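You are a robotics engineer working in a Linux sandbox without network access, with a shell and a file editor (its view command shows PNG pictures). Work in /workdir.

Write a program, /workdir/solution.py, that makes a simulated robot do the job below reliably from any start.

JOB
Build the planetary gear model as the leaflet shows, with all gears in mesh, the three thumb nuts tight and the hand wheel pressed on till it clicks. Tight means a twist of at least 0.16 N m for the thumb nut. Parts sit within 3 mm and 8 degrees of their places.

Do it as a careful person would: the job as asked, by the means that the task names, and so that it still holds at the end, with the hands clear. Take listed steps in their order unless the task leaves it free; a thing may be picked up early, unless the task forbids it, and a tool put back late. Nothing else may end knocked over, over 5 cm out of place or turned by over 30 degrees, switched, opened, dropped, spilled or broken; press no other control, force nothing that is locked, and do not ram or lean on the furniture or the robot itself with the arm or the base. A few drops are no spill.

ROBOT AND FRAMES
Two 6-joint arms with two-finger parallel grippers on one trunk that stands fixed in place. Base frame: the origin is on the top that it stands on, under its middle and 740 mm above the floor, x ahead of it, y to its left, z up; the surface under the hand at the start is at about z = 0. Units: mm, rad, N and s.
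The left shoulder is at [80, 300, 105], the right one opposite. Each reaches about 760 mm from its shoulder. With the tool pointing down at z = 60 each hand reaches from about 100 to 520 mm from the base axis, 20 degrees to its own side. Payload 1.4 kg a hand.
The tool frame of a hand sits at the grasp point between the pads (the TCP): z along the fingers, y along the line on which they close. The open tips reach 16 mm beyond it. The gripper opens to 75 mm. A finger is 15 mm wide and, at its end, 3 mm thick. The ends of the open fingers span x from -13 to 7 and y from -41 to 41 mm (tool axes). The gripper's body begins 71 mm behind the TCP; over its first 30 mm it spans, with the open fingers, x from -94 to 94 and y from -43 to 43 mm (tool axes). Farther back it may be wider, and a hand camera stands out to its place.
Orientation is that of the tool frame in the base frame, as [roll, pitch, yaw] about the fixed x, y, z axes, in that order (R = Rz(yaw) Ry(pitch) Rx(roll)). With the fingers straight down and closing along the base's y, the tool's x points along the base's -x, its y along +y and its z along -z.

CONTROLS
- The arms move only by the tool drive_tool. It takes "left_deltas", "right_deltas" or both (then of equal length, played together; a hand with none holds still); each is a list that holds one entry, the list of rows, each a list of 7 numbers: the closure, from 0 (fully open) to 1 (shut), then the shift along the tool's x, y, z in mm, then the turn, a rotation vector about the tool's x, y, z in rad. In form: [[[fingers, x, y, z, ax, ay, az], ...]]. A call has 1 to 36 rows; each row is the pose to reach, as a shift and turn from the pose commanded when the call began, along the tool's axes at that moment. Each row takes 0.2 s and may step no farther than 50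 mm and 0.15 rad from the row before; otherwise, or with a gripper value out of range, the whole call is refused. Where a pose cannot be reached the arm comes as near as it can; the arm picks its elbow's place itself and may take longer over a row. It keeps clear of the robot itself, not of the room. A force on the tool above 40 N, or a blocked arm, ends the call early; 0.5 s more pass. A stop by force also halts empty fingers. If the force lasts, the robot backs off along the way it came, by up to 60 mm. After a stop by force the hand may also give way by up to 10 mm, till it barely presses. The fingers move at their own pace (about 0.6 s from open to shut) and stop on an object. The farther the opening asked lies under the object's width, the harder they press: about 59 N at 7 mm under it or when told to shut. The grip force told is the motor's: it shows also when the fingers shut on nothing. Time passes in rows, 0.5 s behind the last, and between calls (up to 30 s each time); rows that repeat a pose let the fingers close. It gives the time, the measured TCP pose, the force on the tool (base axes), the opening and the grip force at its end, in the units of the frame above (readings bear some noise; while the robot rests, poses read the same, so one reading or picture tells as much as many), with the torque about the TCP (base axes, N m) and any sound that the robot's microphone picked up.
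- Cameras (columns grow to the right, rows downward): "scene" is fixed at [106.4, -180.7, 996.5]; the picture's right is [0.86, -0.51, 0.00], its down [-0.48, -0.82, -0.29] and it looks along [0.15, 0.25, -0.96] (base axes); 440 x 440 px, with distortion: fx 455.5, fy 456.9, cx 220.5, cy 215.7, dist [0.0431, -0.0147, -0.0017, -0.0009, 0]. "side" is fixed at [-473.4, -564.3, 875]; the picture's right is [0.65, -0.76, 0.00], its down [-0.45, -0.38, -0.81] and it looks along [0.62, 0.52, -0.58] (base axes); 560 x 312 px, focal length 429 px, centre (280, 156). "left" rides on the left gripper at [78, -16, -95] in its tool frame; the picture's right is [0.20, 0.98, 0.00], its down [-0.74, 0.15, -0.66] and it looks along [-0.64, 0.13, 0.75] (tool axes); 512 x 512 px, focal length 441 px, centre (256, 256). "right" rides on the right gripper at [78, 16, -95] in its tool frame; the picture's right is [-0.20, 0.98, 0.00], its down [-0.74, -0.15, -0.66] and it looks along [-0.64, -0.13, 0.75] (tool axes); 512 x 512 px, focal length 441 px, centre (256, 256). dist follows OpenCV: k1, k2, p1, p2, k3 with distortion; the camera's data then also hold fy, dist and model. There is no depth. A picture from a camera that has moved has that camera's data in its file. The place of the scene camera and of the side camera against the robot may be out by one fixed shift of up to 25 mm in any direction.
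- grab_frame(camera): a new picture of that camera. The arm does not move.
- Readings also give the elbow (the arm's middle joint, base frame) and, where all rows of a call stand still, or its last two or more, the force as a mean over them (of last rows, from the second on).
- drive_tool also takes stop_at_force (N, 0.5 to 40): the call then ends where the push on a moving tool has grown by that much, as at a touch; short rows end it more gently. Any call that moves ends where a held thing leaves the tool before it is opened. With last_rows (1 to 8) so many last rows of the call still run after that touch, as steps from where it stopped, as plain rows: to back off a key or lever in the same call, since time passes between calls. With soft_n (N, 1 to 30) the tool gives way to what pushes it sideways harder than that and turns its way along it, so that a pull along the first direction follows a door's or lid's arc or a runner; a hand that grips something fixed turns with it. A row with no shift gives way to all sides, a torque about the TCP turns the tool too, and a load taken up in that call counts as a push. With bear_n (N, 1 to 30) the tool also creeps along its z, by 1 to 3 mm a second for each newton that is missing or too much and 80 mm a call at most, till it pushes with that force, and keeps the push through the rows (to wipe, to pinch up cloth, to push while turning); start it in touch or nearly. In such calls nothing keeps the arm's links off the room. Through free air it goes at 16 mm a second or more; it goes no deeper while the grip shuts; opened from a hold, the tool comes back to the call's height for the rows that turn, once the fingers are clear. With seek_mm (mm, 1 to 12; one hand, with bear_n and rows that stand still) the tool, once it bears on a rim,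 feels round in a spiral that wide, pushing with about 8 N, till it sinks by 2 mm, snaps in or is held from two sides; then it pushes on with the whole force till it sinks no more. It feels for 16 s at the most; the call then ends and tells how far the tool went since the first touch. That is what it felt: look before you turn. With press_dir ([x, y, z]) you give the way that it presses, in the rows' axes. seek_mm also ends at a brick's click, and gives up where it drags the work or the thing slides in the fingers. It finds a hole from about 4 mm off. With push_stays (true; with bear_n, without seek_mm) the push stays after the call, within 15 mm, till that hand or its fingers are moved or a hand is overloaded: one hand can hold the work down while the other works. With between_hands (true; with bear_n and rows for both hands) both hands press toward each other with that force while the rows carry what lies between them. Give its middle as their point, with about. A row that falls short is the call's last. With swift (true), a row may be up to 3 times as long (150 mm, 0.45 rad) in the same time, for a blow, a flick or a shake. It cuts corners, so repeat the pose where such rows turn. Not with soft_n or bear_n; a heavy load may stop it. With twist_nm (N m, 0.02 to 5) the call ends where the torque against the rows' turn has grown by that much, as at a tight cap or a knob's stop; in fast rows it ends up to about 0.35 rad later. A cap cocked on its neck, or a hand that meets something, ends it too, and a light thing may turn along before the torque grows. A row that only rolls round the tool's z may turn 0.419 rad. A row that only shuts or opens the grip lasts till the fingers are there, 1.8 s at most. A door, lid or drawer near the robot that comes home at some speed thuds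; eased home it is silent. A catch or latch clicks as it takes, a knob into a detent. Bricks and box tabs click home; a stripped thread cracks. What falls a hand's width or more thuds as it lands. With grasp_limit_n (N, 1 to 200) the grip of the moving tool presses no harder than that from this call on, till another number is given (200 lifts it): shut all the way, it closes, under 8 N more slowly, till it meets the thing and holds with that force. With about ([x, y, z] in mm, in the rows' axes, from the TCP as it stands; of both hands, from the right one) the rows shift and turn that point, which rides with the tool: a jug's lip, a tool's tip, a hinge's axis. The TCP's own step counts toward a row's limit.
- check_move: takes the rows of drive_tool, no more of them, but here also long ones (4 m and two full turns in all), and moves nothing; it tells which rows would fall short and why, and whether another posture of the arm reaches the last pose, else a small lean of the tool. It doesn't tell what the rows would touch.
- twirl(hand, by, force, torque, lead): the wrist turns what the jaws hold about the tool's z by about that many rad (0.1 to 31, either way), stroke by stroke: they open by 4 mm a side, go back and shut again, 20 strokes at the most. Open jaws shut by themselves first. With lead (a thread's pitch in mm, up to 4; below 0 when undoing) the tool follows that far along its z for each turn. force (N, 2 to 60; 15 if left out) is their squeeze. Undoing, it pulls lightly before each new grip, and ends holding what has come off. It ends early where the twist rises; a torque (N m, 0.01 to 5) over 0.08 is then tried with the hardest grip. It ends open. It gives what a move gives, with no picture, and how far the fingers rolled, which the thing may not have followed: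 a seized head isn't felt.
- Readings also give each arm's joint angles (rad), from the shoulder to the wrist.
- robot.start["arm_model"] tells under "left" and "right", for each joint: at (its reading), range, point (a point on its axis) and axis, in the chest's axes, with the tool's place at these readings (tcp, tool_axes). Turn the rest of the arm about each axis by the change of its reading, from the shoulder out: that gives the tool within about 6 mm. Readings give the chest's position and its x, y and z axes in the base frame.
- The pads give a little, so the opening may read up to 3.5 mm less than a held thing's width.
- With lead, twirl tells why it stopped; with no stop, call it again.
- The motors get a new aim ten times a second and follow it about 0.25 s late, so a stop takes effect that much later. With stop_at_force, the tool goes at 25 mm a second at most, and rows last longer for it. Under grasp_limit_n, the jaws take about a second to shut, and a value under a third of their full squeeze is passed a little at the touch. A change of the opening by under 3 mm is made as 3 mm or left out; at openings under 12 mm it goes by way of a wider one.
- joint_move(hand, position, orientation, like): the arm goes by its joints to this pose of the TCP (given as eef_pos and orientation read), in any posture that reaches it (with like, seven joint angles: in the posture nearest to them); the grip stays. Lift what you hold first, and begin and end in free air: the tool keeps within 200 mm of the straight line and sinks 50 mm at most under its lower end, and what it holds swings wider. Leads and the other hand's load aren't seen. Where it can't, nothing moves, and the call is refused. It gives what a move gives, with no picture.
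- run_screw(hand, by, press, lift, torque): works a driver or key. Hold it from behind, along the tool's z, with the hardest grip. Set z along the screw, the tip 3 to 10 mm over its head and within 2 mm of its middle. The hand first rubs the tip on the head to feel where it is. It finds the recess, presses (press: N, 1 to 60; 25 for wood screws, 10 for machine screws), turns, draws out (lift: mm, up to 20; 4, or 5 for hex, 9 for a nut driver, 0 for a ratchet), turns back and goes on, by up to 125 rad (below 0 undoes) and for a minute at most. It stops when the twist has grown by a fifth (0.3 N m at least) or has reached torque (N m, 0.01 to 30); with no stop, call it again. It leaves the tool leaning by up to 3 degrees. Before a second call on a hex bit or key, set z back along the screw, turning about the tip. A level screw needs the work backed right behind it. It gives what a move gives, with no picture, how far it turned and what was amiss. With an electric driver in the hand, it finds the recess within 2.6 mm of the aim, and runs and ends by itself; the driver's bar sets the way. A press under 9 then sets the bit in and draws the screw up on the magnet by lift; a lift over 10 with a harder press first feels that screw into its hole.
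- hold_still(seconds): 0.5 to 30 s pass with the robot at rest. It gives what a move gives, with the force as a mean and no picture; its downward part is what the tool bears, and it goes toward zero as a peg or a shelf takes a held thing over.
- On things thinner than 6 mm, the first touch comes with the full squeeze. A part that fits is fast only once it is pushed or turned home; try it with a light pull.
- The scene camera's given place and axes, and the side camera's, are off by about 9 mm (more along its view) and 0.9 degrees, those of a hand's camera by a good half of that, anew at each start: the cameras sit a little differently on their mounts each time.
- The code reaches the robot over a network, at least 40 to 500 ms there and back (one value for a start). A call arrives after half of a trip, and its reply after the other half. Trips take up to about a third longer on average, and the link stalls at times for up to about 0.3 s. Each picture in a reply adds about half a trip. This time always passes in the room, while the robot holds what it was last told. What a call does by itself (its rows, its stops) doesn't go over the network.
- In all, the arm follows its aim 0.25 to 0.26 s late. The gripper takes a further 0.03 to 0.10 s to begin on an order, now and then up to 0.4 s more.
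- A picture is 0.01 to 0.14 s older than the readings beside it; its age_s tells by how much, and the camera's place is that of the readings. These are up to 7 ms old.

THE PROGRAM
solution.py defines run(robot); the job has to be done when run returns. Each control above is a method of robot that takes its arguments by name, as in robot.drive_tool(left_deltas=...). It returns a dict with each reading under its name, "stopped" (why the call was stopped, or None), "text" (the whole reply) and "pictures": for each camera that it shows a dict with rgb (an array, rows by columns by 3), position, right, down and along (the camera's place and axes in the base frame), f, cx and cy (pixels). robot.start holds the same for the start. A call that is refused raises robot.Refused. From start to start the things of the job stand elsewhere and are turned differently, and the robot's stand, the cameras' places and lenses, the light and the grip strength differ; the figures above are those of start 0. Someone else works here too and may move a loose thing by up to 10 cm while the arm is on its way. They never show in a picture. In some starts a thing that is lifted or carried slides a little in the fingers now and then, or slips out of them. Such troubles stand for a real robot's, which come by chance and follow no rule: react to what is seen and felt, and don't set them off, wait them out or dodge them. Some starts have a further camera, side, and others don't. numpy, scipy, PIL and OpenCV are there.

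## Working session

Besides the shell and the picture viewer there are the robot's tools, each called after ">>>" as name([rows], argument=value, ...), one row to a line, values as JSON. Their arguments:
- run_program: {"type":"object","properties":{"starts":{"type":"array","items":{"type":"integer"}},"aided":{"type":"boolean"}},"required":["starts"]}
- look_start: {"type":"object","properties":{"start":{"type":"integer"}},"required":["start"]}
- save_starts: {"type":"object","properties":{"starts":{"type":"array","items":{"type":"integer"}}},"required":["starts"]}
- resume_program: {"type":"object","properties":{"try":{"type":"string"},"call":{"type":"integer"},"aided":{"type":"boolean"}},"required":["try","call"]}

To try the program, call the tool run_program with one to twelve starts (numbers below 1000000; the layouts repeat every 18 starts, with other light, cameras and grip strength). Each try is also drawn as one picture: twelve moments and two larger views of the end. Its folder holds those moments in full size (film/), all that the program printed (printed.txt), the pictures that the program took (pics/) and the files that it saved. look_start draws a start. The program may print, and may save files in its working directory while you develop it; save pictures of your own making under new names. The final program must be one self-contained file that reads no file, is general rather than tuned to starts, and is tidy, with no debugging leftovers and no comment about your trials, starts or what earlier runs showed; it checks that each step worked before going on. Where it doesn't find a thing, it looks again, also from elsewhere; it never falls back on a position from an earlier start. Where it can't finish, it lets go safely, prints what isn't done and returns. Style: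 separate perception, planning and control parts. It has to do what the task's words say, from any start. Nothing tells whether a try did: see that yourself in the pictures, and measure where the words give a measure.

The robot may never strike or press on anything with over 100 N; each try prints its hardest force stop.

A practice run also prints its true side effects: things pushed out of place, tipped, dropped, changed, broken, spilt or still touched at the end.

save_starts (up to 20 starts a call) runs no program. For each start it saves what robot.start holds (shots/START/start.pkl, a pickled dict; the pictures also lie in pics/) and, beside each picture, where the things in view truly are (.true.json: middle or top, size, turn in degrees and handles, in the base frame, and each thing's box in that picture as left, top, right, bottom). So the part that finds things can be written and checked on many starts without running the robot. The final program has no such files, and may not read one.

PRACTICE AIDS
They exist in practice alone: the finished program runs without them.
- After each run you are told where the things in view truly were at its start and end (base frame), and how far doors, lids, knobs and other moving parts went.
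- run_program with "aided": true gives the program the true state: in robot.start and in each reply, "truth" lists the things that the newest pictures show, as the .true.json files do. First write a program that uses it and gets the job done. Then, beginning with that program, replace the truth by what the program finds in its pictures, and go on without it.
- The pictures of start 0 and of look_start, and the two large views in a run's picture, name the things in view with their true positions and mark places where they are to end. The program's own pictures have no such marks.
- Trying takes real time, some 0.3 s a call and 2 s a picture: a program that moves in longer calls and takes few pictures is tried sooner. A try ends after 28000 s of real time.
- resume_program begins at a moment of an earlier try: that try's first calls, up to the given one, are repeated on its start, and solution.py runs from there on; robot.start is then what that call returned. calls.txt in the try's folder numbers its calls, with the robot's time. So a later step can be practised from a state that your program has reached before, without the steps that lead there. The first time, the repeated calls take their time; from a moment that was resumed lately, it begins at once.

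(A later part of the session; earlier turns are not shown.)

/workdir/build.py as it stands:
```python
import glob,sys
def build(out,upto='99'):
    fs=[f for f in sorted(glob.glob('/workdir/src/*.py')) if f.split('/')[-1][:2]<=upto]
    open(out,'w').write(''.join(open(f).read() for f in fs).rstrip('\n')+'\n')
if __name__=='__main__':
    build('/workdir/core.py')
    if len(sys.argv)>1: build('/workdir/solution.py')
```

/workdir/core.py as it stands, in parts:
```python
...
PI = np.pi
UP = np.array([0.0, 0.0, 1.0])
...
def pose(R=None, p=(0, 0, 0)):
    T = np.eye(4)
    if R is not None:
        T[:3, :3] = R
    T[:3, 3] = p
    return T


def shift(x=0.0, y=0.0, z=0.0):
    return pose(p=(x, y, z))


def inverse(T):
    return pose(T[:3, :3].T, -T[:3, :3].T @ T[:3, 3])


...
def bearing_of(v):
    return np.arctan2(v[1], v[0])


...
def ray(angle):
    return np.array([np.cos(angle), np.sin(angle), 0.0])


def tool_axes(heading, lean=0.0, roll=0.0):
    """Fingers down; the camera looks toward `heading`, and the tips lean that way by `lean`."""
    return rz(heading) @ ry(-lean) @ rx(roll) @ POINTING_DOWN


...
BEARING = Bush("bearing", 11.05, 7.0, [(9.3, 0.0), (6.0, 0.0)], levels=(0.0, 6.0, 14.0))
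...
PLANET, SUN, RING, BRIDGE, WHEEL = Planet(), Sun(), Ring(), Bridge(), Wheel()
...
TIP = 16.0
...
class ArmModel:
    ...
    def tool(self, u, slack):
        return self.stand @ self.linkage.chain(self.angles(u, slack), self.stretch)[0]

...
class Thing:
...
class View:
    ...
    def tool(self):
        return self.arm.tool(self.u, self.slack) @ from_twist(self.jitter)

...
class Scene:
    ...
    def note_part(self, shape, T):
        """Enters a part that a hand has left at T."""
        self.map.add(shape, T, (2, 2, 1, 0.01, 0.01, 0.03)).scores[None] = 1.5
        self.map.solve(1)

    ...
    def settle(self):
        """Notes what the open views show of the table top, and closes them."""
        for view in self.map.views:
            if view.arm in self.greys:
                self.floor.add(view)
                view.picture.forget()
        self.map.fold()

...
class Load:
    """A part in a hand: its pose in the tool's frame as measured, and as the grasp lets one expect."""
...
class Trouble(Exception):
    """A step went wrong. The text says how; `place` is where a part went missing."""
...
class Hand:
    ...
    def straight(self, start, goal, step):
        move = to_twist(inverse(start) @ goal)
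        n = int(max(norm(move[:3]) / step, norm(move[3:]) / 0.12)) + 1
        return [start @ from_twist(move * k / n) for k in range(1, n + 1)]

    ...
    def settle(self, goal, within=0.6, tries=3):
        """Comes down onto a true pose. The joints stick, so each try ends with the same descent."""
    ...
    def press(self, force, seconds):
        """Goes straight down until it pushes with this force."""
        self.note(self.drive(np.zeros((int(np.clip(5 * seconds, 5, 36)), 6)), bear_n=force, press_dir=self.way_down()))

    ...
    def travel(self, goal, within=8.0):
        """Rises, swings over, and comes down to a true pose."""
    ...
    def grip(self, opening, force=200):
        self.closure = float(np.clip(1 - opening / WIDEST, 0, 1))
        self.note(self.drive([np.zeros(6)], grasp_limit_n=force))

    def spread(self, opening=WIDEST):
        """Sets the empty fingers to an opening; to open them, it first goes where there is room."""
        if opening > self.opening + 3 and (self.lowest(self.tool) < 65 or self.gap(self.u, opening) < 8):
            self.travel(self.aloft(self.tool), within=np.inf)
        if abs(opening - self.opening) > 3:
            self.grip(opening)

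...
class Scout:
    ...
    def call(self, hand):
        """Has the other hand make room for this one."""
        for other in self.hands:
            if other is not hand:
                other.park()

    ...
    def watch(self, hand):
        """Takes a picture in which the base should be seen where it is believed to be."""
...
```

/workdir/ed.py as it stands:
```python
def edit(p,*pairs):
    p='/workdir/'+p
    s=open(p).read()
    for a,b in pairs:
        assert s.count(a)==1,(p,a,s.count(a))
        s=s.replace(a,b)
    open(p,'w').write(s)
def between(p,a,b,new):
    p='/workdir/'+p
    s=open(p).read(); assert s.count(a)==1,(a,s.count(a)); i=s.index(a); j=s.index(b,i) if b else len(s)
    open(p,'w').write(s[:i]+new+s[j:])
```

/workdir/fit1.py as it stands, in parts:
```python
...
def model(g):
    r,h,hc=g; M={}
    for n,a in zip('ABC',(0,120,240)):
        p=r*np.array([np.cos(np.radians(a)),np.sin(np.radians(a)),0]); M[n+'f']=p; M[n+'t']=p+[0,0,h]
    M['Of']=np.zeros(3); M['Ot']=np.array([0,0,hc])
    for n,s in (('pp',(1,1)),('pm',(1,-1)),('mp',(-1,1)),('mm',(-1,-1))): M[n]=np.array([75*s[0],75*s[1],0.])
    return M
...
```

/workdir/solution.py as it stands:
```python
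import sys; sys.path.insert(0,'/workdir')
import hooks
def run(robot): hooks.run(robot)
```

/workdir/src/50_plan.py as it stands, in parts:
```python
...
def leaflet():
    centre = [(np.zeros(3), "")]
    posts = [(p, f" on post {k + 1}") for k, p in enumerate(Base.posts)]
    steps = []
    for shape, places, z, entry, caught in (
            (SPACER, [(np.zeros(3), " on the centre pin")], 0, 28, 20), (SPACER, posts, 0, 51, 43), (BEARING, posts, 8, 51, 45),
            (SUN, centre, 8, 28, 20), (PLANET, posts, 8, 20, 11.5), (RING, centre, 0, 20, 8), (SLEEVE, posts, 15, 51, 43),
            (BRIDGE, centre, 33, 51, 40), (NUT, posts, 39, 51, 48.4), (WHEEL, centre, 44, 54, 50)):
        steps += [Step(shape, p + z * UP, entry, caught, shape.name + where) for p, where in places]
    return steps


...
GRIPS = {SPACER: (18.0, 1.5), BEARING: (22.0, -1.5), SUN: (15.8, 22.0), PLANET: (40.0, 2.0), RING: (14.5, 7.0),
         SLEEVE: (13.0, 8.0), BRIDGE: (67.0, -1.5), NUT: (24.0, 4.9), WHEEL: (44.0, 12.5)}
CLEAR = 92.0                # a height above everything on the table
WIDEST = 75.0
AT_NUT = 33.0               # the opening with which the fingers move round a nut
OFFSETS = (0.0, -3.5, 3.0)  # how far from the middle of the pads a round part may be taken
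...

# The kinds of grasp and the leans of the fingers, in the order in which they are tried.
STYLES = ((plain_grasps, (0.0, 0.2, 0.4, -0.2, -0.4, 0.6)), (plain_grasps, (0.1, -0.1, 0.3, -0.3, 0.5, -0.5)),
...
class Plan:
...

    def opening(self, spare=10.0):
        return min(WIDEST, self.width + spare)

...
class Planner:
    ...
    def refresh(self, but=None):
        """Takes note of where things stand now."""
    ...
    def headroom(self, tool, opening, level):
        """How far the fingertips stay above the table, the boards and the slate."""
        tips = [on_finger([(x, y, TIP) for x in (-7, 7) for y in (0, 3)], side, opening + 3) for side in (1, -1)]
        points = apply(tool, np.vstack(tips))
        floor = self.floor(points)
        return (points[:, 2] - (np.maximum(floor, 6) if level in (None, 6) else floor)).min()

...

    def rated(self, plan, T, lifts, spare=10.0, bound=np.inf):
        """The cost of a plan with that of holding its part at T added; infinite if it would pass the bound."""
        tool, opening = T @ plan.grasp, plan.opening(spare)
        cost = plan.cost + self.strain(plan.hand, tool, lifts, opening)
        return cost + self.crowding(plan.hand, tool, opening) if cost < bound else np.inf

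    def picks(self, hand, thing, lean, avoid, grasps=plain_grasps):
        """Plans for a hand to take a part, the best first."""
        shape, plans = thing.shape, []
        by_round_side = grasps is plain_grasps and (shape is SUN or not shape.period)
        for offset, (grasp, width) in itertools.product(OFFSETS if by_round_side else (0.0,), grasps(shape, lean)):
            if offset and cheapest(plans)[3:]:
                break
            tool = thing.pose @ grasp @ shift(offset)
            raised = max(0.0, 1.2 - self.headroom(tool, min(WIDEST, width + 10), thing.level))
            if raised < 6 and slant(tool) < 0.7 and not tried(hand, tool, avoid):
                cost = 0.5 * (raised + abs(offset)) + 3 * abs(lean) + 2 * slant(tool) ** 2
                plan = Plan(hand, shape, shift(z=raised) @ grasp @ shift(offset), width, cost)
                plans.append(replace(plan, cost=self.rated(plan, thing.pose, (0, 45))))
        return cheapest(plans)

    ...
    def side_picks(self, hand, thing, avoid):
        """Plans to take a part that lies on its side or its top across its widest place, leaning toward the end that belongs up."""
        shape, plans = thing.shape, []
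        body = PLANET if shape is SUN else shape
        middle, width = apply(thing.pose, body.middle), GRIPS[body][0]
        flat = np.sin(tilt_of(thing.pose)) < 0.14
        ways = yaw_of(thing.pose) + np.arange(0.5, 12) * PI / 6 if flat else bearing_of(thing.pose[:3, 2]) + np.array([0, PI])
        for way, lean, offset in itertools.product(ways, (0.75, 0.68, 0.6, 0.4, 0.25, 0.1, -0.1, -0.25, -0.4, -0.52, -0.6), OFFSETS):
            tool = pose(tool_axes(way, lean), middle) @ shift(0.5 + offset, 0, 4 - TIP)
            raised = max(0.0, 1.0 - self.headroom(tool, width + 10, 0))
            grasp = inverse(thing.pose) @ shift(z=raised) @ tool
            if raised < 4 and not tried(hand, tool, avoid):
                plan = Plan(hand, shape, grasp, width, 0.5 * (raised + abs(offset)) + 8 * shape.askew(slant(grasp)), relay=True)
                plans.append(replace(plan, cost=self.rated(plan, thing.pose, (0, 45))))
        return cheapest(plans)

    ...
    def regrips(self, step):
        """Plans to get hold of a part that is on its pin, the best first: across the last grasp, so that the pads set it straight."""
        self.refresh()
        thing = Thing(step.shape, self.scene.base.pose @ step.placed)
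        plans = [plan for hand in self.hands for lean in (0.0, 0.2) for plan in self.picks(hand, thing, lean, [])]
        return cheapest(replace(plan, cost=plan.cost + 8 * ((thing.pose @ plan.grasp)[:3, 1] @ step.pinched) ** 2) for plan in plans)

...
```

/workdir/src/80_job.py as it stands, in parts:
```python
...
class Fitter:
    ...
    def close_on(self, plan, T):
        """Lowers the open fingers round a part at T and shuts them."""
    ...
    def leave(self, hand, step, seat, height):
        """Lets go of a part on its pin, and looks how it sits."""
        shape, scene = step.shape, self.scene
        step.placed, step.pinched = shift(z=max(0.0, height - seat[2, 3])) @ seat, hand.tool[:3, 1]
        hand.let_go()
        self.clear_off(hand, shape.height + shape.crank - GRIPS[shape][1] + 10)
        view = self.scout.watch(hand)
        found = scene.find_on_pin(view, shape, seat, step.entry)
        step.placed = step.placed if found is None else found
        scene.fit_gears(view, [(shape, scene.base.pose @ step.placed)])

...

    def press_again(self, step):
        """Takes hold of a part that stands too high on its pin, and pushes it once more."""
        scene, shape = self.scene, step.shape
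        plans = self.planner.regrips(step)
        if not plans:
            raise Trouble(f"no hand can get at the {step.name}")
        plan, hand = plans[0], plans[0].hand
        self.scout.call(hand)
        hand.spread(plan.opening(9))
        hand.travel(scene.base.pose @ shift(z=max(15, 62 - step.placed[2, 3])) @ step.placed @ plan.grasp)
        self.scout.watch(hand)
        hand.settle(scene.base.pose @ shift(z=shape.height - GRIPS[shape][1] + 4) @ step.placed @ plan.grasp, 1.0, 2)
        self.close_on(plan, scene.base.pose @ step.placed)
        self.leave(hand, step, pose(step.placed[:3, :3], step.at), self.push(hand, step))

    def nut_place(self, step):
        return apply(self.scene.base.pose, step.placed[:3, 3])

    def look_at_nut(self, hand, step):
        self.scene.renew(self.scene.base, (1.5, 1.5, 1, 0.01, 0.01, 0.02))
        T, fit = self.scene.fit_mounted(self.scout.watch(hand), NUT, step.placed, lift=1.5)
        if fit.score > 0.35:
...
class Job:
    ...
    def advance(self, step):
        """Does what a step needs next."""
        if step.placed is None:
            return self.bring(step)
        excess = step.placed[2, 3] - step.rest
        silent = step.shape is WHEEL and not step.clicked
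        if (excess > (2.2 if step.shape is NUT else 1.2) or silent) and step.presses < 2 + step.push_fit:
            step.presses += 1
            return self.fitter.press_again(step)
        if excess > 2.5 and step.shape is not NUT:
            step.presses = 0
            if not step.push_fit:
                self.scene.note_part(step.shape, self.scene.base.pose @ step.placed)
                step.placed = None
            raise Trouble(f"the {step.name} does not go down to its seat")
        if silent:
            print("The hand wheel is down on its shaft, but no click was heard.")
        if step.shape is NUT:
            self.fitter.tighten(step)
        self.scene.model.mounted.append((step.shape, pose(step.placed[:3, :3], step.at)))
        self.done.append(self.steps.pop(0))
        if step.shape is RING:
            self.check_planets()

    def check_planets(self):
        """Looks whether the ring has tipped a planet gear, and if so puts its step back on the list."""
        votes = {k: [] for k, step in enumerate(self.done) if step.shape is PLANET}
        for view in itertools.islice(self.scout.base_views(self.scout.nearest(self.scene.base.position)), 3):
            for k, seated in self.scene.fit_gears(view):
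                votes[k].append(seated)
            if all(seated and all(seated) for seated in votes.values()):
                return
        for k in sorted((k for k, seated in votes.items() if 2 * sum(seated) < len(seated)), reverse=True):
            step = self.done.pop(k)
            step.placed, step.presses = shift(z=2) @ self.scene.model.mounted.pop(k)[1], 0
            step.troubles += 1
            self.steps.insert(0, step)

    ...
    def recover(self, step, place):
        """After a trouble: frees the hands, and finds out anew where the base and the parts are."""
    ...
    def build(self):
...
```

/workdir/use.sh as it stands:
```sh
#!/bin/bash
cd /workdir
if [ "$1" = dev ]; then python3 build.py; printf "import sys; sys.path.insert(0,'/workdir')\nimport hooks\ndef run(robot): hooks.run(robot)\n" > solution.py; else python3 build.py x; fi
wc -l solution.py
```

>>> resume_program(try="045_start126", call=277)

```text
start 126: the program ran to its end; ended at 691 s after 144 calls; force stops 0; side effects: none; picture: runs/047_start126/film.png
truly, at the start (base frame, mm): slate gear base middle [330.0, 148.0, 38.0], turned -83.0 degrees; gear spacer middle [280.0, -5.0, 10.0], turned -90.0 degrees; gear spacer middle [280.0, -65.0, 10.0], turned -90.0 degrees; gear spacer middle [280.0, -125.0, 10.0], turned -90.0 degrees; gear spacer middle [280.0, -185.0, 10.0], turned -90.0 degrees; planet bearing middle [338.0, -5.0, 18.0], turned -90.0 degrees; planet gear middle [293.0, 529.0, 10.0], turned -148.0 degrees; pillar sleeve middle [396.0, -5.0, 15.0], turned -90.0 degrees; planet bearing middle [338.0, -65.0, 18.0], turned -90.0 degrees; planet gear middle [292.0, 421.0, 12.0], turned -90.0 degrees; pillar sleeve middle [396.0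, -65.0, 15.0], turned -90.0 degrees; planet bearing middle [338.0, -125.0, 18.0], turned -90.0 degrees; planet gear middle [292.0, 349.0, 12.0], turned -90.0 degrees; pillar sleeve middle [396.0, -125.0, 15.0], turned -90.0 degrees; sun gear middle [220.0, 368.0, 26.0], turned -123.0 degrees; ring gear middle [420.0, 443.0, 16.0], turned -90.0 degrees
truly, at the end (base frame, mm): slate gear base middle [331.0, 148.0, 38.0], turned -83.0 degrees; gear spacer middle [330.0, 148.0, 29.0], turned -14.0 degrees; gear spacer middle [366.0, 152.0, 29.0], turned -22.0 degrees; gear spacer middle [309.0, 176.0, 29.0], turned 24.0 degrees; gear spacer middle [317.0, 115.0, 29.0], turned -22.0 degrees; planet bearing middle [342.0, 169.0, 29.0], turned 120.0 degrees; planet gear middle [293.0, 529.0, 10.0], turned -148.0 degrees; pillar sleeve middle [396.0, -5.0, 15.0], turned -90.0 degrees; planet bearing middle [338.0, -65.0, 18.0], turned -90.0 degrees; planet gear middle [292.0, 421.0, 12.0], turned -90.0 degrees; pillar sleeve middle [396.0, -65.0, 15.0], turned -90.0 degrees; planet bearing middle [338.0, -125.0, 18.0], turned -90.0 degrees; planet gear middle [292.0, 349.0, 12.0], turned -90.0 degrees; pillar sleeve middle [396.0, -125.0, 15.0], turned -90.0 degrees; sun gear middle [220.0, 368.0, 26.0], turned -123.0 degrees; ring gear middle [420.0, 443.0, 16.0], turned -90.0 degrees
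left: 3 ['bearing on post 1'] troubles 9 t=691 cpu=22 real=627 mem=218
```

```bash
cd /workdir; grep -v '  move' runs/046_start134/log.txt | cut -c1-180 | head -90
```

```text
[574] resumed /workdir/runs/045_start134/state_574.gz
[574] ##### recover ring gear None t=0 cpu=1 real=1165 mem=115
[579] look left jit (-0.51 0.31 0.47 | 0.0 -0.0 0.0) BASE 0.58 
[579] set_down [159.7  193.02  25.23] 5.998720389288024
[581] look left jit (0.00 0.00 0.00 | 0.0 0.0 0.0) BASE -1.00 
[581]  held 0.72 seen 0.38 (0.00 0.00 0.00 | 0.0 0.0 0.0) part in base (-138.40 266.89 29.14 | 2.3 -1.0 20.3)
[583] !! drive_tool None ['left hand out of reach, approached as far as the arm can']
[583] TEXT drive_tool ["left hand out of reach, approached as far as the arm can: row 3 (row 3: the arm would meet the robot's body; short by 5.0 mm and 0.017 rad)"] ['stopped', 't
[584]   grip 22.0  F[ 0.1 -0.2 -0.4] T[ 0.03 -0.03 -0.01] w22.0
[587]   grip 75.0  F[ 0.2  0.4 -1.1] T[-0.02  0.03  0.01] w75.0
[587] search (array([165.66, 191.49,  35.85]),) ['ring gear']
[589] look left jit (-0.01 0.18 -0.17 | -0.1 -0.1 -0.1) BASE -1.00 brid:0.70
[589] confirm ring ge(166,188,0.3 t0|0.23/1)
[591] look left jit (0.07 -0.09 0.06 | 0.1 -0.1 -0.1) BASE -1.00 brid:0.73 ring:0.70
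[593] look left jit (0.14 0.27 -0.06 | -0.1 -0.0 -0.0) BASE -1.00 ring:0.71
[593]   -> ring ge(166,188,0.3 t0|0.52/4)
[594]   grip 75.0  F[0.3 0.1 0.6] T[-0.02 -0.03  0.03] w74.5
[597] look right jit (-0.22 0.32 -0.01 | -0.0 -0.0 -0.1) BASE 0.52 brid:0.77
[599] look right jit (-0.08 0.46 -0.09 | -0.1 -0.0 -0.1) BASE 0.54 brid:0.77
[599]  mounted sun gear 0.92 seen 0.93 (0.48 0.27 -0.13 | 0.0 -0.0 -0.8) z 7.87 yaw -2.2
[599]  mounted planet gear 0.81 seen 0.62 (-0.05 0.07 -0.01 | -0.0 0.0 1.3) z 7.99 yaw -9.3
[599]  mounted planet gear 0.23 seen 0.67 (-1.13 1.29 0.15 | -0.1 -0.1 -8.8) z 8.15 yaw 7.9
[599]  mounted planet gear 0.78 seen 0.83 (-0.18 -0.20 -0.03 | -0.0 -0.0 -0.9) z 7.97 yaw 14.2
[601] look right jit (-0.28 0.20 0.06 | -0.0 0.0 -0.1) BASE 0.59 brid:0.73
[601]  mounted sun gear 0.98 seen 0.87 (0.33 0.14 -0.15 | 0.0 0.1 0.0) z 7.85 yaw -2.2
[601]  mounted planet gear 0.83 seen 0.83 (-0.13 -0.03 0.07 | 0.0 0.0 -0.1) z 8.07 yaw -9.4
[601]  mounted planet gear 0.23 seen 0.74 (-1.19 1.50 0.43 | -0.0 -0.0 2.7) z 8.43 yaw -10.6
[601]  mounted planet gear 0.81 seen 0.82 (-0.15 -0.22 0.05 | 0.0 -0.0 0.0) z 8.05 yaw 14.2
[603] look right jit (-0.26 -0.37 -0.01 | 0.0 -0.0 -0.0) BASE 0.58 
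[603]  mounted sun gear 0.78 seen 0.93 (0.37 0.14 -0.01 | -0.1 0.1 0.1) z 7.99 yaw -2.1
[603]  mounted planet gear 0.75 seen 0.66 (0.15 0.09 0.00 | -0.1 0.1 -0.1) z 8.00 yaw -9.5
[603]  mounted planet gear 0.36 seen 0.85 (-0.91 2.38 -0.14 | -0.2 -0.2 3.5) z 7.86 yaw -9.7
[603]  mounted planet gear 0.82 seen 0.84 (-0.23 -0.35 -0.09 | -0.0 0.0 -0.1) z 7.91 yaw 14.1
[603] search (None,) []
[603] ##### recovered bridge(422,111,19.8 t0|6.01/24) hand wh(424,-382,5.8 t0|2.59/10) ring ge(166,188,0.3 t0|0.52/4) sleeve(401,-201,6.0 t0|3.50/17) sleeve(400,-260,6.0 t0|3.72/18
[603] ===== planet gear on post 2 placed z 10.00 t=924 cpu=5 real=1213 mem=206
[604]   grip 49.0  F[-0.3 -0.7  0.6] T[ 0.01 -0.04 -0.02] w48.5
[606] look right jit (0.86 -0.36 -0.32 | 0.0 0.1 0.0) BASE 0.51 
[611]   grip 0.0  F[-0.1 -1.5  2.4] T[ 0.03  0.05 -0.01] w39.0
[612]   press 7 2.2s F[-1.1 -0.2  5.2] T[0.03 0.05 0.  ] w39.0 (-17.72 30.70 8.99 | -0.4 0.2 -13.2)
[613]   grip 47.0  F[-0.3 -0.1  0.6] T[ 0.    0.05 -0.03] w47.0
[615] look right jit (-0.00 0.13 0.93 | -0.1 0.0 -0.0) BASE 0.49 
[615]  ONPIN planet gear None 0.22 seen 0.85
[615]  mounted sun gear 0.80 seen 0.92 (0.35 0.06 0.02 | -0.0 0.3 -0.3) z 8.02 yaw -2.5
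[615]  mounted planet gear 0.69 seen 0.57 (0.08 -0.19 -0.01 | 0.0 0.0 0.2) z 7.99 yaw -9.3
[615]  mounted planet gear 0.60 seen 0.32 (-0.14 -0.26 0.00 | 0.0 -0.0 0.6) z 8.00 yaw 14.8
[615] ===== planet gear on post 2 placed z 8.99 t=944 cpu=6 real=1253 mem=206
[615] ===== ring gear  t=944 cpu=6 real=1253 mem=206
[615] take right ring ge(166,188,0.3 t0|0.52/4) cost 1.7  tilt 0.00
[616]   grip 75.0  F[1.3 2.1 0. ] T[ 0.01 -0.02 -0.01] w75.0
[618] look right jit (-0.02 -0.01 0.23 | 0.0 -0.0 -0.0) BASE -1.00 ring:0.66
[620] look right jit (0.15 -0.02 -0.05 | 0.0 0.0 0.0) BASE -1.00 ring:0.66
[621]   grip 24.5  F[-1.1  1.6  0.8] T[ 0.02  0.02 -0.02] w24.2
[625]   grip 0.0  F[-0.7 -2.2  0.5] T[0.02 0.04 0.02] w14.0
[628] look right jit (-0.01 -0.03 0.50 | -0.0 0.1 0.0) BASE 0.52 
[628]  held 0.66 seen 0.39 (0.00 0.00 0.00 | 0.0 0.0 0.0) part in base (-0.29 5.94 65.41 | -0.1 0.6 -54.8)
[628]  mounted sun gear 0.96 seen 0.61 (-0.02 0.17 -0.17 | 0.1 0.1 0.0) z 7.83 yaw -2.4
[628]  mounted planet gear 0.79 seen 0.63 (0.10 0.10 -0.03 | 0.0 0.2 -0.4) z 7.97 yaw -9.7
[628]  mounted planet gear 0.74 seen 0.25 (-0.69 -0.49 0.03 | 0.1 -0.1 -0.9) z 8.03 yaw 13.9
[628]  mounted planet gear 0.22 seen 0.68 (-0.76 0.15 0.01 | -0.1 -0.1 0.7) z 8.01 yaw -12.5
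[628] TROUBLE ('a planet gear seems to be off its seat',) <- build advance bring mount sight
ring gear: a planet gear seems to be off its seat
[628] ##### recover ring gear None t=961 cpu=8 real=1272 mem=206
[632] look right jit (0.09 0.34 -0.08 | -0.1 -0.0 -0.1) BASE 0.61 brid:0.73
[632] set_down [ 144.03 -129.94    0.45] 1.6915139397283963
[634] look right jit (0.00 0.00 0.00 | 0.0 0.0 0.0) BASE -1.00 
[634]  held 0.63 seen 0.39 (0.05 -0.05 0.20 | 0.1 -0.1 -0.2) part in base (-205.91 -49.12 -4.97 | 0.2 -0.2 -100.4)
[637]   grip 22.0  F[ 0.3 -0.5  0.9] T[ 0.   -0.01  0.03] w22.0
[640]   grip 75.0  F[-0.3 -0.3  0.1] T[ 0.01 -0.01  0.01] w75.0
[642] look right jit (0.04 -0.56 -0.38 | 0.0 -0.2 0.0) BASE 0.52 brid:0.75
[644] look right jit (0.04 -0.23 -0.34 | 0.0 -0.0 0.1) BASE 0.53 brid:0.77
[644]  mounted sun gear 0.94 seen 0.93 (0.39 0.26 -0.15 | 0.1 -0.1 0.2) z 7.85 yaw -2.2
[644]  mounted planet gear 0.80 seen 0.63 (0.01 0.10 0.00 | -0.0 0.0 0.4) z 8.00 yaw -9.3
[644]  mounted planet gear 0.80 seen 0.83 (-0.23 -0.26 -0.01 | -0.0 -0.0 0.4) z 7.99 yaw 14.2
[644]  mounted planet gear 0.22 seen 0.66 (-0.69 0.36 0.03 | -0.0 -0.0 -11.7) z 8.03 yaw 5.0
[646] look right jit (0.32 -0.26 -0.23 | 0.1 0.0 0.0) BASE 0.59 brid:0.73
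[646]  mounted sun gear 0.96 seen 0.88 (0.31 0.15 -0.15 | -0.1 0.1 0.0) z 7.85 yaw -2.2
[646]  mounted planet gear 0.82 seen 0.83 (-0.11 -0.03 0.05 | 0.0 0.1 -0.1) z 8.05 yaw -9.4
[646]  mounted planet gear 0.80 seen 0.83 (-0.20 -0.22 0.04 | 0.0 -0.1 -0.0) z 8.04 yaw 14.2
[646]  mounted planet gear 0.20 seen 0.69 (-0.70 0.92 0.26 | -0.1 0.0 -0.0) z 8.26 yaw -13.3
[648] look right jit (-0.29 -0.28 0.03 | -0.0 0.0 0.0) BASE 0.56 
[648]  mounted sun gear 0.76 seen 0.93 (0.37 0.15 -0.01 | -0.1 0.0 0.2) z 7.99 yaw -2.0
[648]  mounted planet gear 0.74 seen 0.66 (0.26 0.06 -0.01 | -0.0 0.0 0.1) z 7.99 yaw -9.3
[648]  mounted planet gear 0.80 seen 0.84 (-0.23 -0.24 -0.08 | -0.0 -0.0 0.1) z 7.92 yaw 14.3
[648]  mounted planet gear 0.33 seen 0.86 (-0.67 2.00 -0.10 | -0.1 -0.2 2.8) z 7.90 yaw -10.5
[648] search (None,) []
[648] ##### recovered bridge(422,111,19.8 t0|6.99/28) hand wh(424,-382,5.8 t0|2.59/10) ring ge(144,-131,0.0 t0|1.00/1) sleeve(401,-200,6.0 t0|3.50/17) sleeve(400,-260,6.0 t0|3.72/1
[648] ===== planet gear on post 2 placed z 10.00 t=988 cpu=9 real=1302 mem=213
[649]   grip 49.0  F[ 0.6  0.8 -0.4] T[0.02 0.   0.02] w49.0
[651] look right jit (0.02 -0.16 -0.19 | 0.1 0.0 0.1) BASE 0.50 
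```

```bash
cd /workdir && cut -c1-200 runs/047_start126/log.txt | head -70
```

```text
[277] resumed /workdir/runs/045_start126/state_277.gz
[277] ===== bearing on post 1 placed z 46.13 t=0 cpu=1 real=389 mem=100
[279] look left jit (0.41 -0.16 0.38 | 0.0 -0.0 -0.0) BASE 0.52 
[280]   move [-0.   0.1  1. ] F [-0.4  0.4  0.8]
[281]   move [ 0.2 -0.3 -0.3] F [-0.2  0.5  0.7]
[282]   grip 0.0  F[-1.2  0.5 -1. ] T[-0.01 -0.04 -0.03] w21.0
[283]   press 30 4.7s F[ 1.3  5.5 32.1] T[0.14 0.12 0.01] w14.0 (30.46 1.56 35.39 | 0.1 0.6 45.2)
[284]   press 3 1.6s F[-0.5  1.7  3.1] T[-0.02  0.05 -0.05] w14.0 (33.69 0.66 42.70 | 0.2 0.4 45.1)
[285]   press 30 4.5s F[ 1.1  5.9 31.3] T[0.17 0.13 0.01] w14.0 (30.38 1.23 34.32 | -0.0 0.8 45.1)
[286]   press 3 1.6s F[-1.6  2.   4.6] T[-0.01  0.05  0.02] w14.0 (34.01 0.43 41.29 | 0.1 0.3 45.0)
[287]   grip 22.0  F[1.4 0.2 0. ] T[ 0.03 -0.01 -0.02] w21.8
[288]   move [ 1.6 -0.6 -2.3] F [ 0.1  0.6 -0.7]
[289] look left jit (-0.45 0.57 0.23 | -0.0 -0.0 -0.1) BASE 0.57 
[289]  ONPIN bearing None 0.20 seen 0.56
[289] ===== bearing on post 1 placed z 41.29 t=491 cpu=1 real=445 mem=164
[290]   grip 31.0  F[-0.9  0.9 -0.6] T[ 0.01  0.   -0.03] w30.8
[292] look left jit (0.29 0.18 -0.19 | 0.1 0.0 -0.1) BASE 0.52 
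[293]   move [0.2 0.  0.3] F [ 0.2 -0.6  0.3]
[294]   move [0.7 0.6 0.1] F [-0.3  0.1  1.5]
[295]   grip 0.0  F[ 0.8 -0.6  1. ] T[-0.06  0.08  0.  ] w7.0
[296]   grip 32.0  F[ 1.1  0.4 -0.3] T[0.03 0.01 0.02] w31.9
[296] TROUBLE ('the fingers have not closed on the bearing', array([363.95, 157.21,  66.31])) <- build advance press_again close_on
bearing on post 1: the fingers have not closed on the bearing
[296] ##### recover bearing on post 1 [363.95 157.21  66.31] t=502 cpu=2 real=455 mem=164
[298]   move [ 0.4 -0.4 -1.1] F [ 0.6 -0.8 -0.8]
[300]   grip 75.0  F[-0.3  0.2  0.6] T[ 0.01 -0.01 -0.02] w75.0
[301]   grip 75.0  F[ 0.5 -0.5  1.2] T[-0.01  0.   -0.02] w75.0
[303] look left jit (0.37 0.33 0.18 | -0.1 0.1 -0.1) BASE 0.56 spac:0.43
[303]  ONPIN bearing None 0.24 seen 0.82
[305] look left jit (-0.13 -0.07 0.28 | -0.0 0.0 -0.1) BASE 0.52 brid:0.70
[305]  ONPIN bearing None 0.22 seen 0.84
[307] look left jit (-0.83 -0.35 0.13 | 0.0 0.0 0.1) BASE 0.59 slee:0.54 slee:0.49 bear:0.53
[307]  ONPIN bearing None 0.24 seen 0.84
[307] search (array([363.95, 157.21,  66.31]),) []
[307] ##### recovered bearing(341,-60,14.0 t0|3.30/16) bearing(342,-120,13.9 t0|5.00/20) bridge(411,313,19.9 t0|3.71/15) hand wh(379,-241,3.8 t19|0.29/13) planet (286,352,6.4 t0|1.81/7) planet (284,42
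[307] ===== bearing on post 1 placed z 41.29 t=517 cpu=3 real=468 mem=189
[308]   grip 31.0  F[ 0.8  0.  -0.3] T[ 0.01  0.   -0.03] w30.5
[310] look left jit (0.21 -0.51 -0.32 | 0.1 0.0 0.0) BASE 0.52 
[311]   move [-0.3  0.2 -0.2] F [ 1.5 -0.2  0.9]
[312]   move [ 0.4 -0.3  1.5] F [0.5 0.6 0. ]
[313]   move [-0.6 -0.  -0.3] F [ 1.3 -0.8  0.1]
[314]   grip 0.0  F[-2.  -0.2  0.3] T[-0.08 -0.1  -0.08] w7.0
[315]   grip 32.0  F[-0.6  0.7  0.2] T[0.01 0.01 0.03] w31.9
[315] TROUBLE ('the fingers have not closed on the bearing', array([364.02, 157.36,  66.3 ])) <- build advance press_again close_on
bearing on post 1: the fingers have not closed on the bearing
[315] ##### recover bearing on post 1 [364.02 157.36  66.3 ] t=528 cpu=4 real=479 mem=189
[317]   move [ 0.   0.1 -2. ] F [-0.3  0.1 -0.7]
[319]   grip 75.0  F[0.8 0.6 0.6] T[0.01 0.03 0.02] w74.8
[321] look left jit (-0.02 0.01 0.11 | 0.0 0.0 -0.0) BASE 0.55 spac:0.42
[321]  ONPIN bearing None 0.24 seen 0.84
[323] look left jit (-0.03 0.05 0.26 | -0.0 0.0 -0.0) BASE 0.53 brid:0.69
[323]  ONPIN bearing None 0.22 seen 0.85
[325] look left jit (-0.11 -0.14 -0.14 | 0.0 0.0 0.0) BASE 0.58 slee:0.57 slee:0.58 bear:0.56
[325]  ONPIN bearing None 0.26 seen 0.83
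[325] search (array([364.02, 157.36,  66.3 ]),) []
[325] ##### recovered bearing(341,-60,14.0 t0|3.36/17) bearing(342,-120,13.9 t0|5.00/20) bridge(411,313,19.9 t0|3.90/16) hand wh(379,-241,3.8 t19|0.29/13) planet (286,352,6.4 t0|1.81/7) planet (284,42
[325] ===== bearing on post 1 placed z 41.29 t=543 cpu=6 real=492 mem=196
[325] TROUBLE ('the bearing on post 1 does not go down to its seat',) <- build advance
bearing on post 1: the bearing on post 1 does not go down to its seat
[325] ##### recover bearing on post 1 None t=543 cpu=6 real=492 mem=196
[329] look left jit (0.25 0.48 -0.01 | -0.0 0.0 -0.1) BASE 0.55 spac:0.42
[329]  ONPIN bearing None 0.25 seen 0.84
[331] look left jit (-0.58 0.27 0.07 | -0.0 0.0 -0.1) BASE 0.52 brid:0.70
[331]  ONPIN bearing None 0.22 seen 0.85
[333] look left jit (-0.05 -0.04 -0.02 | 0.0 0.1 -0.0) BASE 0.59 slee:0.53 slee:0.55 bear:0.54
[333]  ONPIN bearing None 0.25 seen 0.84
[333] search (None,) []
[333] ##### recovered bearing(341,-60,14.0 t0|3.40/18) bearing(342,-120,13.9 t0|5.00/20) bridge(411,313,19.9 t0|4.10/17) hand wh(379,-241,3.8 t19|0.29/13) planet (286,352,6.4 t0|1.81/7) planet (284,42
[333] ===== bearing on post 1 placed z 41.29 t=558 cpu=8 real=505 mem=200
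[334]   grip 31.0  F[-0.5  0.  -0.7] T[0.02 0.03 0.  ] w30.8
```

```bash
cd /workdir && grep -h ONPIN runs/0{39,43,45}_start*/log.txt | awk '{k=$3; n[k]++; if($0~/None/) m[k]++} END{for(k in n) print k,n[k],m[k]+0}'; grep -B1 -h "ONPIN.*None" runs/0{39,43,45}_start*/log.txt | grep -c ONPIN; for f in runs/0{39,43,45}_start*/log.txt; do grep -A4 "ONPIN.*None" $f | grep -B4 "=====" | grep "ONPIN.*None" | sed "s|^|$f |" ; done | head -20
cat > e.py <<'E'
from ed import *
edit('src/50_plan.py',
("(BEARING, posts, 8, 51, 45)","(BEARING, posts, 8, 51, 38)"),
('''CLEAR = 92.0 ''','''FORKS = {PLANET: 22.0, BEARING: 12.5}       # flat parts, which may get cocked, and the opening with which they are pressed level
CLEAR = 92.0 '''),
('''# The kinds of grasp and''','''def fork_grasps(shape, lean):
    """Poses in which the tips of the open fingers bear on a part's top, one on each side of its pin."""
    tips = shift(-5.5 * np.sign(lean), 0, 1 - TIP)
    return [(pose(tool_axes(heading, lean), shape.height * UP) @ tips, FORKS[shape] - SPARE) for heading in np.arange(24) * PI / 12]


# The kinds of grasp and'''),
("WIDEST = 75.0\n","WIDEST, SPARE = 75.0, 10.0   # the fingers' widest opening, and how much wider than a part they open for it\n"),
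("def opening(self, spare=10.0)","def opening(self, spare=SPARE)"),
("lifts, spare=10.0, bound","lifts, spare=SPARE, bound"),
("min(WIDEST, width + 10)","min(WIDEST, width + SPARE)"),
("self.headroom(tool, width + 10, 0)","self.headroom(tool, width + SPARE, 0)"),
('''"""Plans to get hold of a part that is on its pin, the best first: across the last grasp, so that the pads set it straight."""
        self.refresh()
        thing = Thing(step.shape, self.scene.base.pose @ step.placed)
        plans = [plan for hand in self.hands for lean in (0.0, 0.2) for plan in self.picks(hand, thing, lean, [])]
''','''"""Plans to push on a part that is on its pin, the best first: with the fingers across where they were before."""
        self.refresh()
        thing, grasps = Thing(step.shape, self.scene.base.pose @ step.placed), fork_grasps if step.shape in FORKS else plain_grasps
        plans = [plan for hand in self.hands for lean in (0.0, 0.2, 0.4) for plan in self.picks(hand, thing, lean, [], grasps)]
'''))
between('src/80_job.py','    def press_again(self, step):','    def nut_place(','''    def press_again(self, step):
        """Pushes a part that stands too high on its pin once more: a flat one with the fingertips, any other in the grip."""
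        scene, shape, placed = self.scene, step.shape, step.placed
        plans = self.planner.regrips(step)
        if not plans:
            raise Trouble(f"no hand can get at the {step.name}")
        plan, hand = plans[0], plans[0].hand
        self.scout.call(hand)
        hand.spread(plan.opening())
        hand.travel(scene.base.pose @ shift(z=max(15, 62 - placed[2, 3])) @ placed @ plan.grasp)
        self.scout.watch(hand)
        if shape in FORKS:
            hand.settle(scene.base.pose @ shift(z=7) @ placed @ plan.grasp)
            hand.load = Load(shape, inverse(plan.grasp), inverse(plan.grasp), 0.0)
        else:
            hand.settle(scene.base.pose @ shift(z=shape.height - GRIPS[shape][1] + 4) @ placed @ plan.grasp, 1.0, 2)
            step.placed = None
            self.close_on(plan, scene.base.pose @ placed)
        self.leave(hand, step, pose(placed[:3, :3], step.at), self.push(hand, step))

''')
edit('src/80_job.py',
('''            step.presses = 0
            if not step.push_fit:
                self.scene.note_part(step.shape, self.scene.base.pose @ step.placed)
                step.placed = None
''','''            if not step.push_fit:
                self.scene.note_part(step.shape, self.scene.base.pose @ step.placed)
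            step.placed, step.presses = None, 0
'''),
('''            step.placed, step.presses = shift(z=2) @ self.scene.model.mounted.pop(k)[1], 0
''','''            step.placed, step.presses = shift(z=3) @ self.scene.model.mounted.pop(k)[1], 0
            step.pinched = self.scene.base.pose[:3, :3] @ ray(bearing_of(step.at) + PI / 2)
'''),
('''        step.placed = step.placed if found is None else found
''','''        if found is not None:
            step.placed = found
        elif shape is PLANET:
            step.placed = shift(z=3) @ seat
'''))
E
python3 e.py && ./use.sh dev && python3 lint.py; sed -n '/def press_again/,/def nut_place/p' src/80_job.py | tail -8
cat > case.py <<'E'
for s in job.steps+job.done: s.pinched=np.zeros(3)
if start==134:
    del job.steps[1:]; job.PATIENCE=3
    job.recover(job.steps[0],None)
    job.build()
else:
    job.steps[0].pinched=job.hands[0].tool[:3,1]; del job.steps[3:]; job.PATIENCE=3
    for s in job.steps: s.caught=38
    old=Fitter.push
    def push(f,hand,step):
        if step.placed is None:
            for k in range(2): hand.press(7,1.6)
        return old(f,hand,step)
    Fitter.push=push
    job.build()
E
```

```text
spacer 139 18
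hand 22 0
ring 24 0
thumb 66 0
bearing 108 8
bridge 23 0
sun 37 9
planet 103 24
sleeve 94 24
83
runs/045_start126/log.txt [322]  ONPIN bearing None 0.25 seen 0.84
runs/045_start126/log.txt [363]  ONPIN bearing None 0.26 seen 0.84
runs/045_start126/log.txt [404]  ONPIN bearing None 0.27 seen 0.83
3 solution.py
unused globals set()
unknown attrs {'hold_still', '__dict__', 'drive_tool', 'start', 'Refused', 'grab_frame'}
unused attrs {'y', 'k'}
long lines []
            hand.load = Load(shape, inverse(plan.grasp), inverse(plan.grasp), 0.0)
        else:
            hand.settle(scene.base.pose @ shift(z=shape.height - GRIPS[shape][1] + 4) @ placed @ plan.grasp, 1.0, 2)
            step.placed = None
            self.close_on(plan, scene.base.pose @ placed)
        self.leave(hand, step, pose(placed[:3, :3], step.at), self.push(hand, step))

    def nut_place(self, step):
```

```bash
cd /workdir && cat mode.txt && cat resume.txt && cat case.py && ls && wc -l src/*.py && cat use.sh
```

```text
raw
/workdir/runs/045_start134/state_574.gz
/workdir/runs/045_start126/state_277.gz
for s in job.steps+job.done: s.pinched=np.zeros(3)
if start==134:
    del job.steps[1:]; job.PATIENCE=3
    job.recover(job.steps[0],None)
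    job.build()
else:
    job.steps[0].pinched=job.hands[0].tool[:3,1]; del job.steps[3:]; job.PATIENCE=3
    for s in job.steps: s.caught=38
    old=Fitter.push
    def push(f,hand,step):
        if step.placed is None:
            for k in range(2): hand.press(7,1.6)
        return old(f,hand,step)
    Fitter.push=push
    job.build()
__pycache__
an1.py
an2.py
base0.py
build.py
c1.py
case.py
chk.pkl
chk2.pkl
conv.py
core.py
crop.py
d1.py
d2.py
d3.py
det.pkl
dev.py
devlib.py
dv.py
e.py
ed.py
err0.py
exp.py
fing.pkl
fing0.py
fing1.py
fit1.py
geo0.py
geo1.py
hooks.py
kin0.py
lg.sh
lint.py
m1.py
m2.py
mode.txt
mont.py
mot.pkl
o.txt
o1.py
o10.py
o11.py
o12.py
o13.py
o14.py
o15.py
o16.py
o17.py
o18.py
o19.py
o2.py
o20.py
o21.py
o22.py
o23.py
o24.py
o25.py
o26.py
o27.py
o28.py
o3.py
o4.py
o5.py
o6.py
o7.py
o8.py
o9.py
obs.pkl
off.py
old
ov.py
ovc.py
p1.pkl
pics
press.pkl
r1.txt
r2.txt
reg.py
resume.txt
runs
sc1.py
self_all.pkl
selfp.npy
shots
solution.py
src
start0
sun.pkl
sv.py
t1.py
t2.py
t3.py
t4.py
t5.py
t6.py
t7.py
t8.py
t9.py
tri.py
truth.py
use.sh
view
vis0.py
    14 src/00_head.py
   178 src/10_geometry.py
   353 src/20_shapes.py
   450 src/30_vision.py
   224 src/40_map.py
   335 src/45_scene.py
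   350 src/50_plan.py
   278 src/60_hand.py
   173 src/70_survey.py
   420 src/80_job.py
  2775 total
#!/bin/bash
cd /workdir
if [ "$1" = dev ]; then python3 build.py; printf "import sys; sys.path.insert(0,'/workdir')\nimport hooks\ndef run(robot): hooks.run(robot)\n" > solution.py; else python3 build.py x; fi
wc -l solution.py
```

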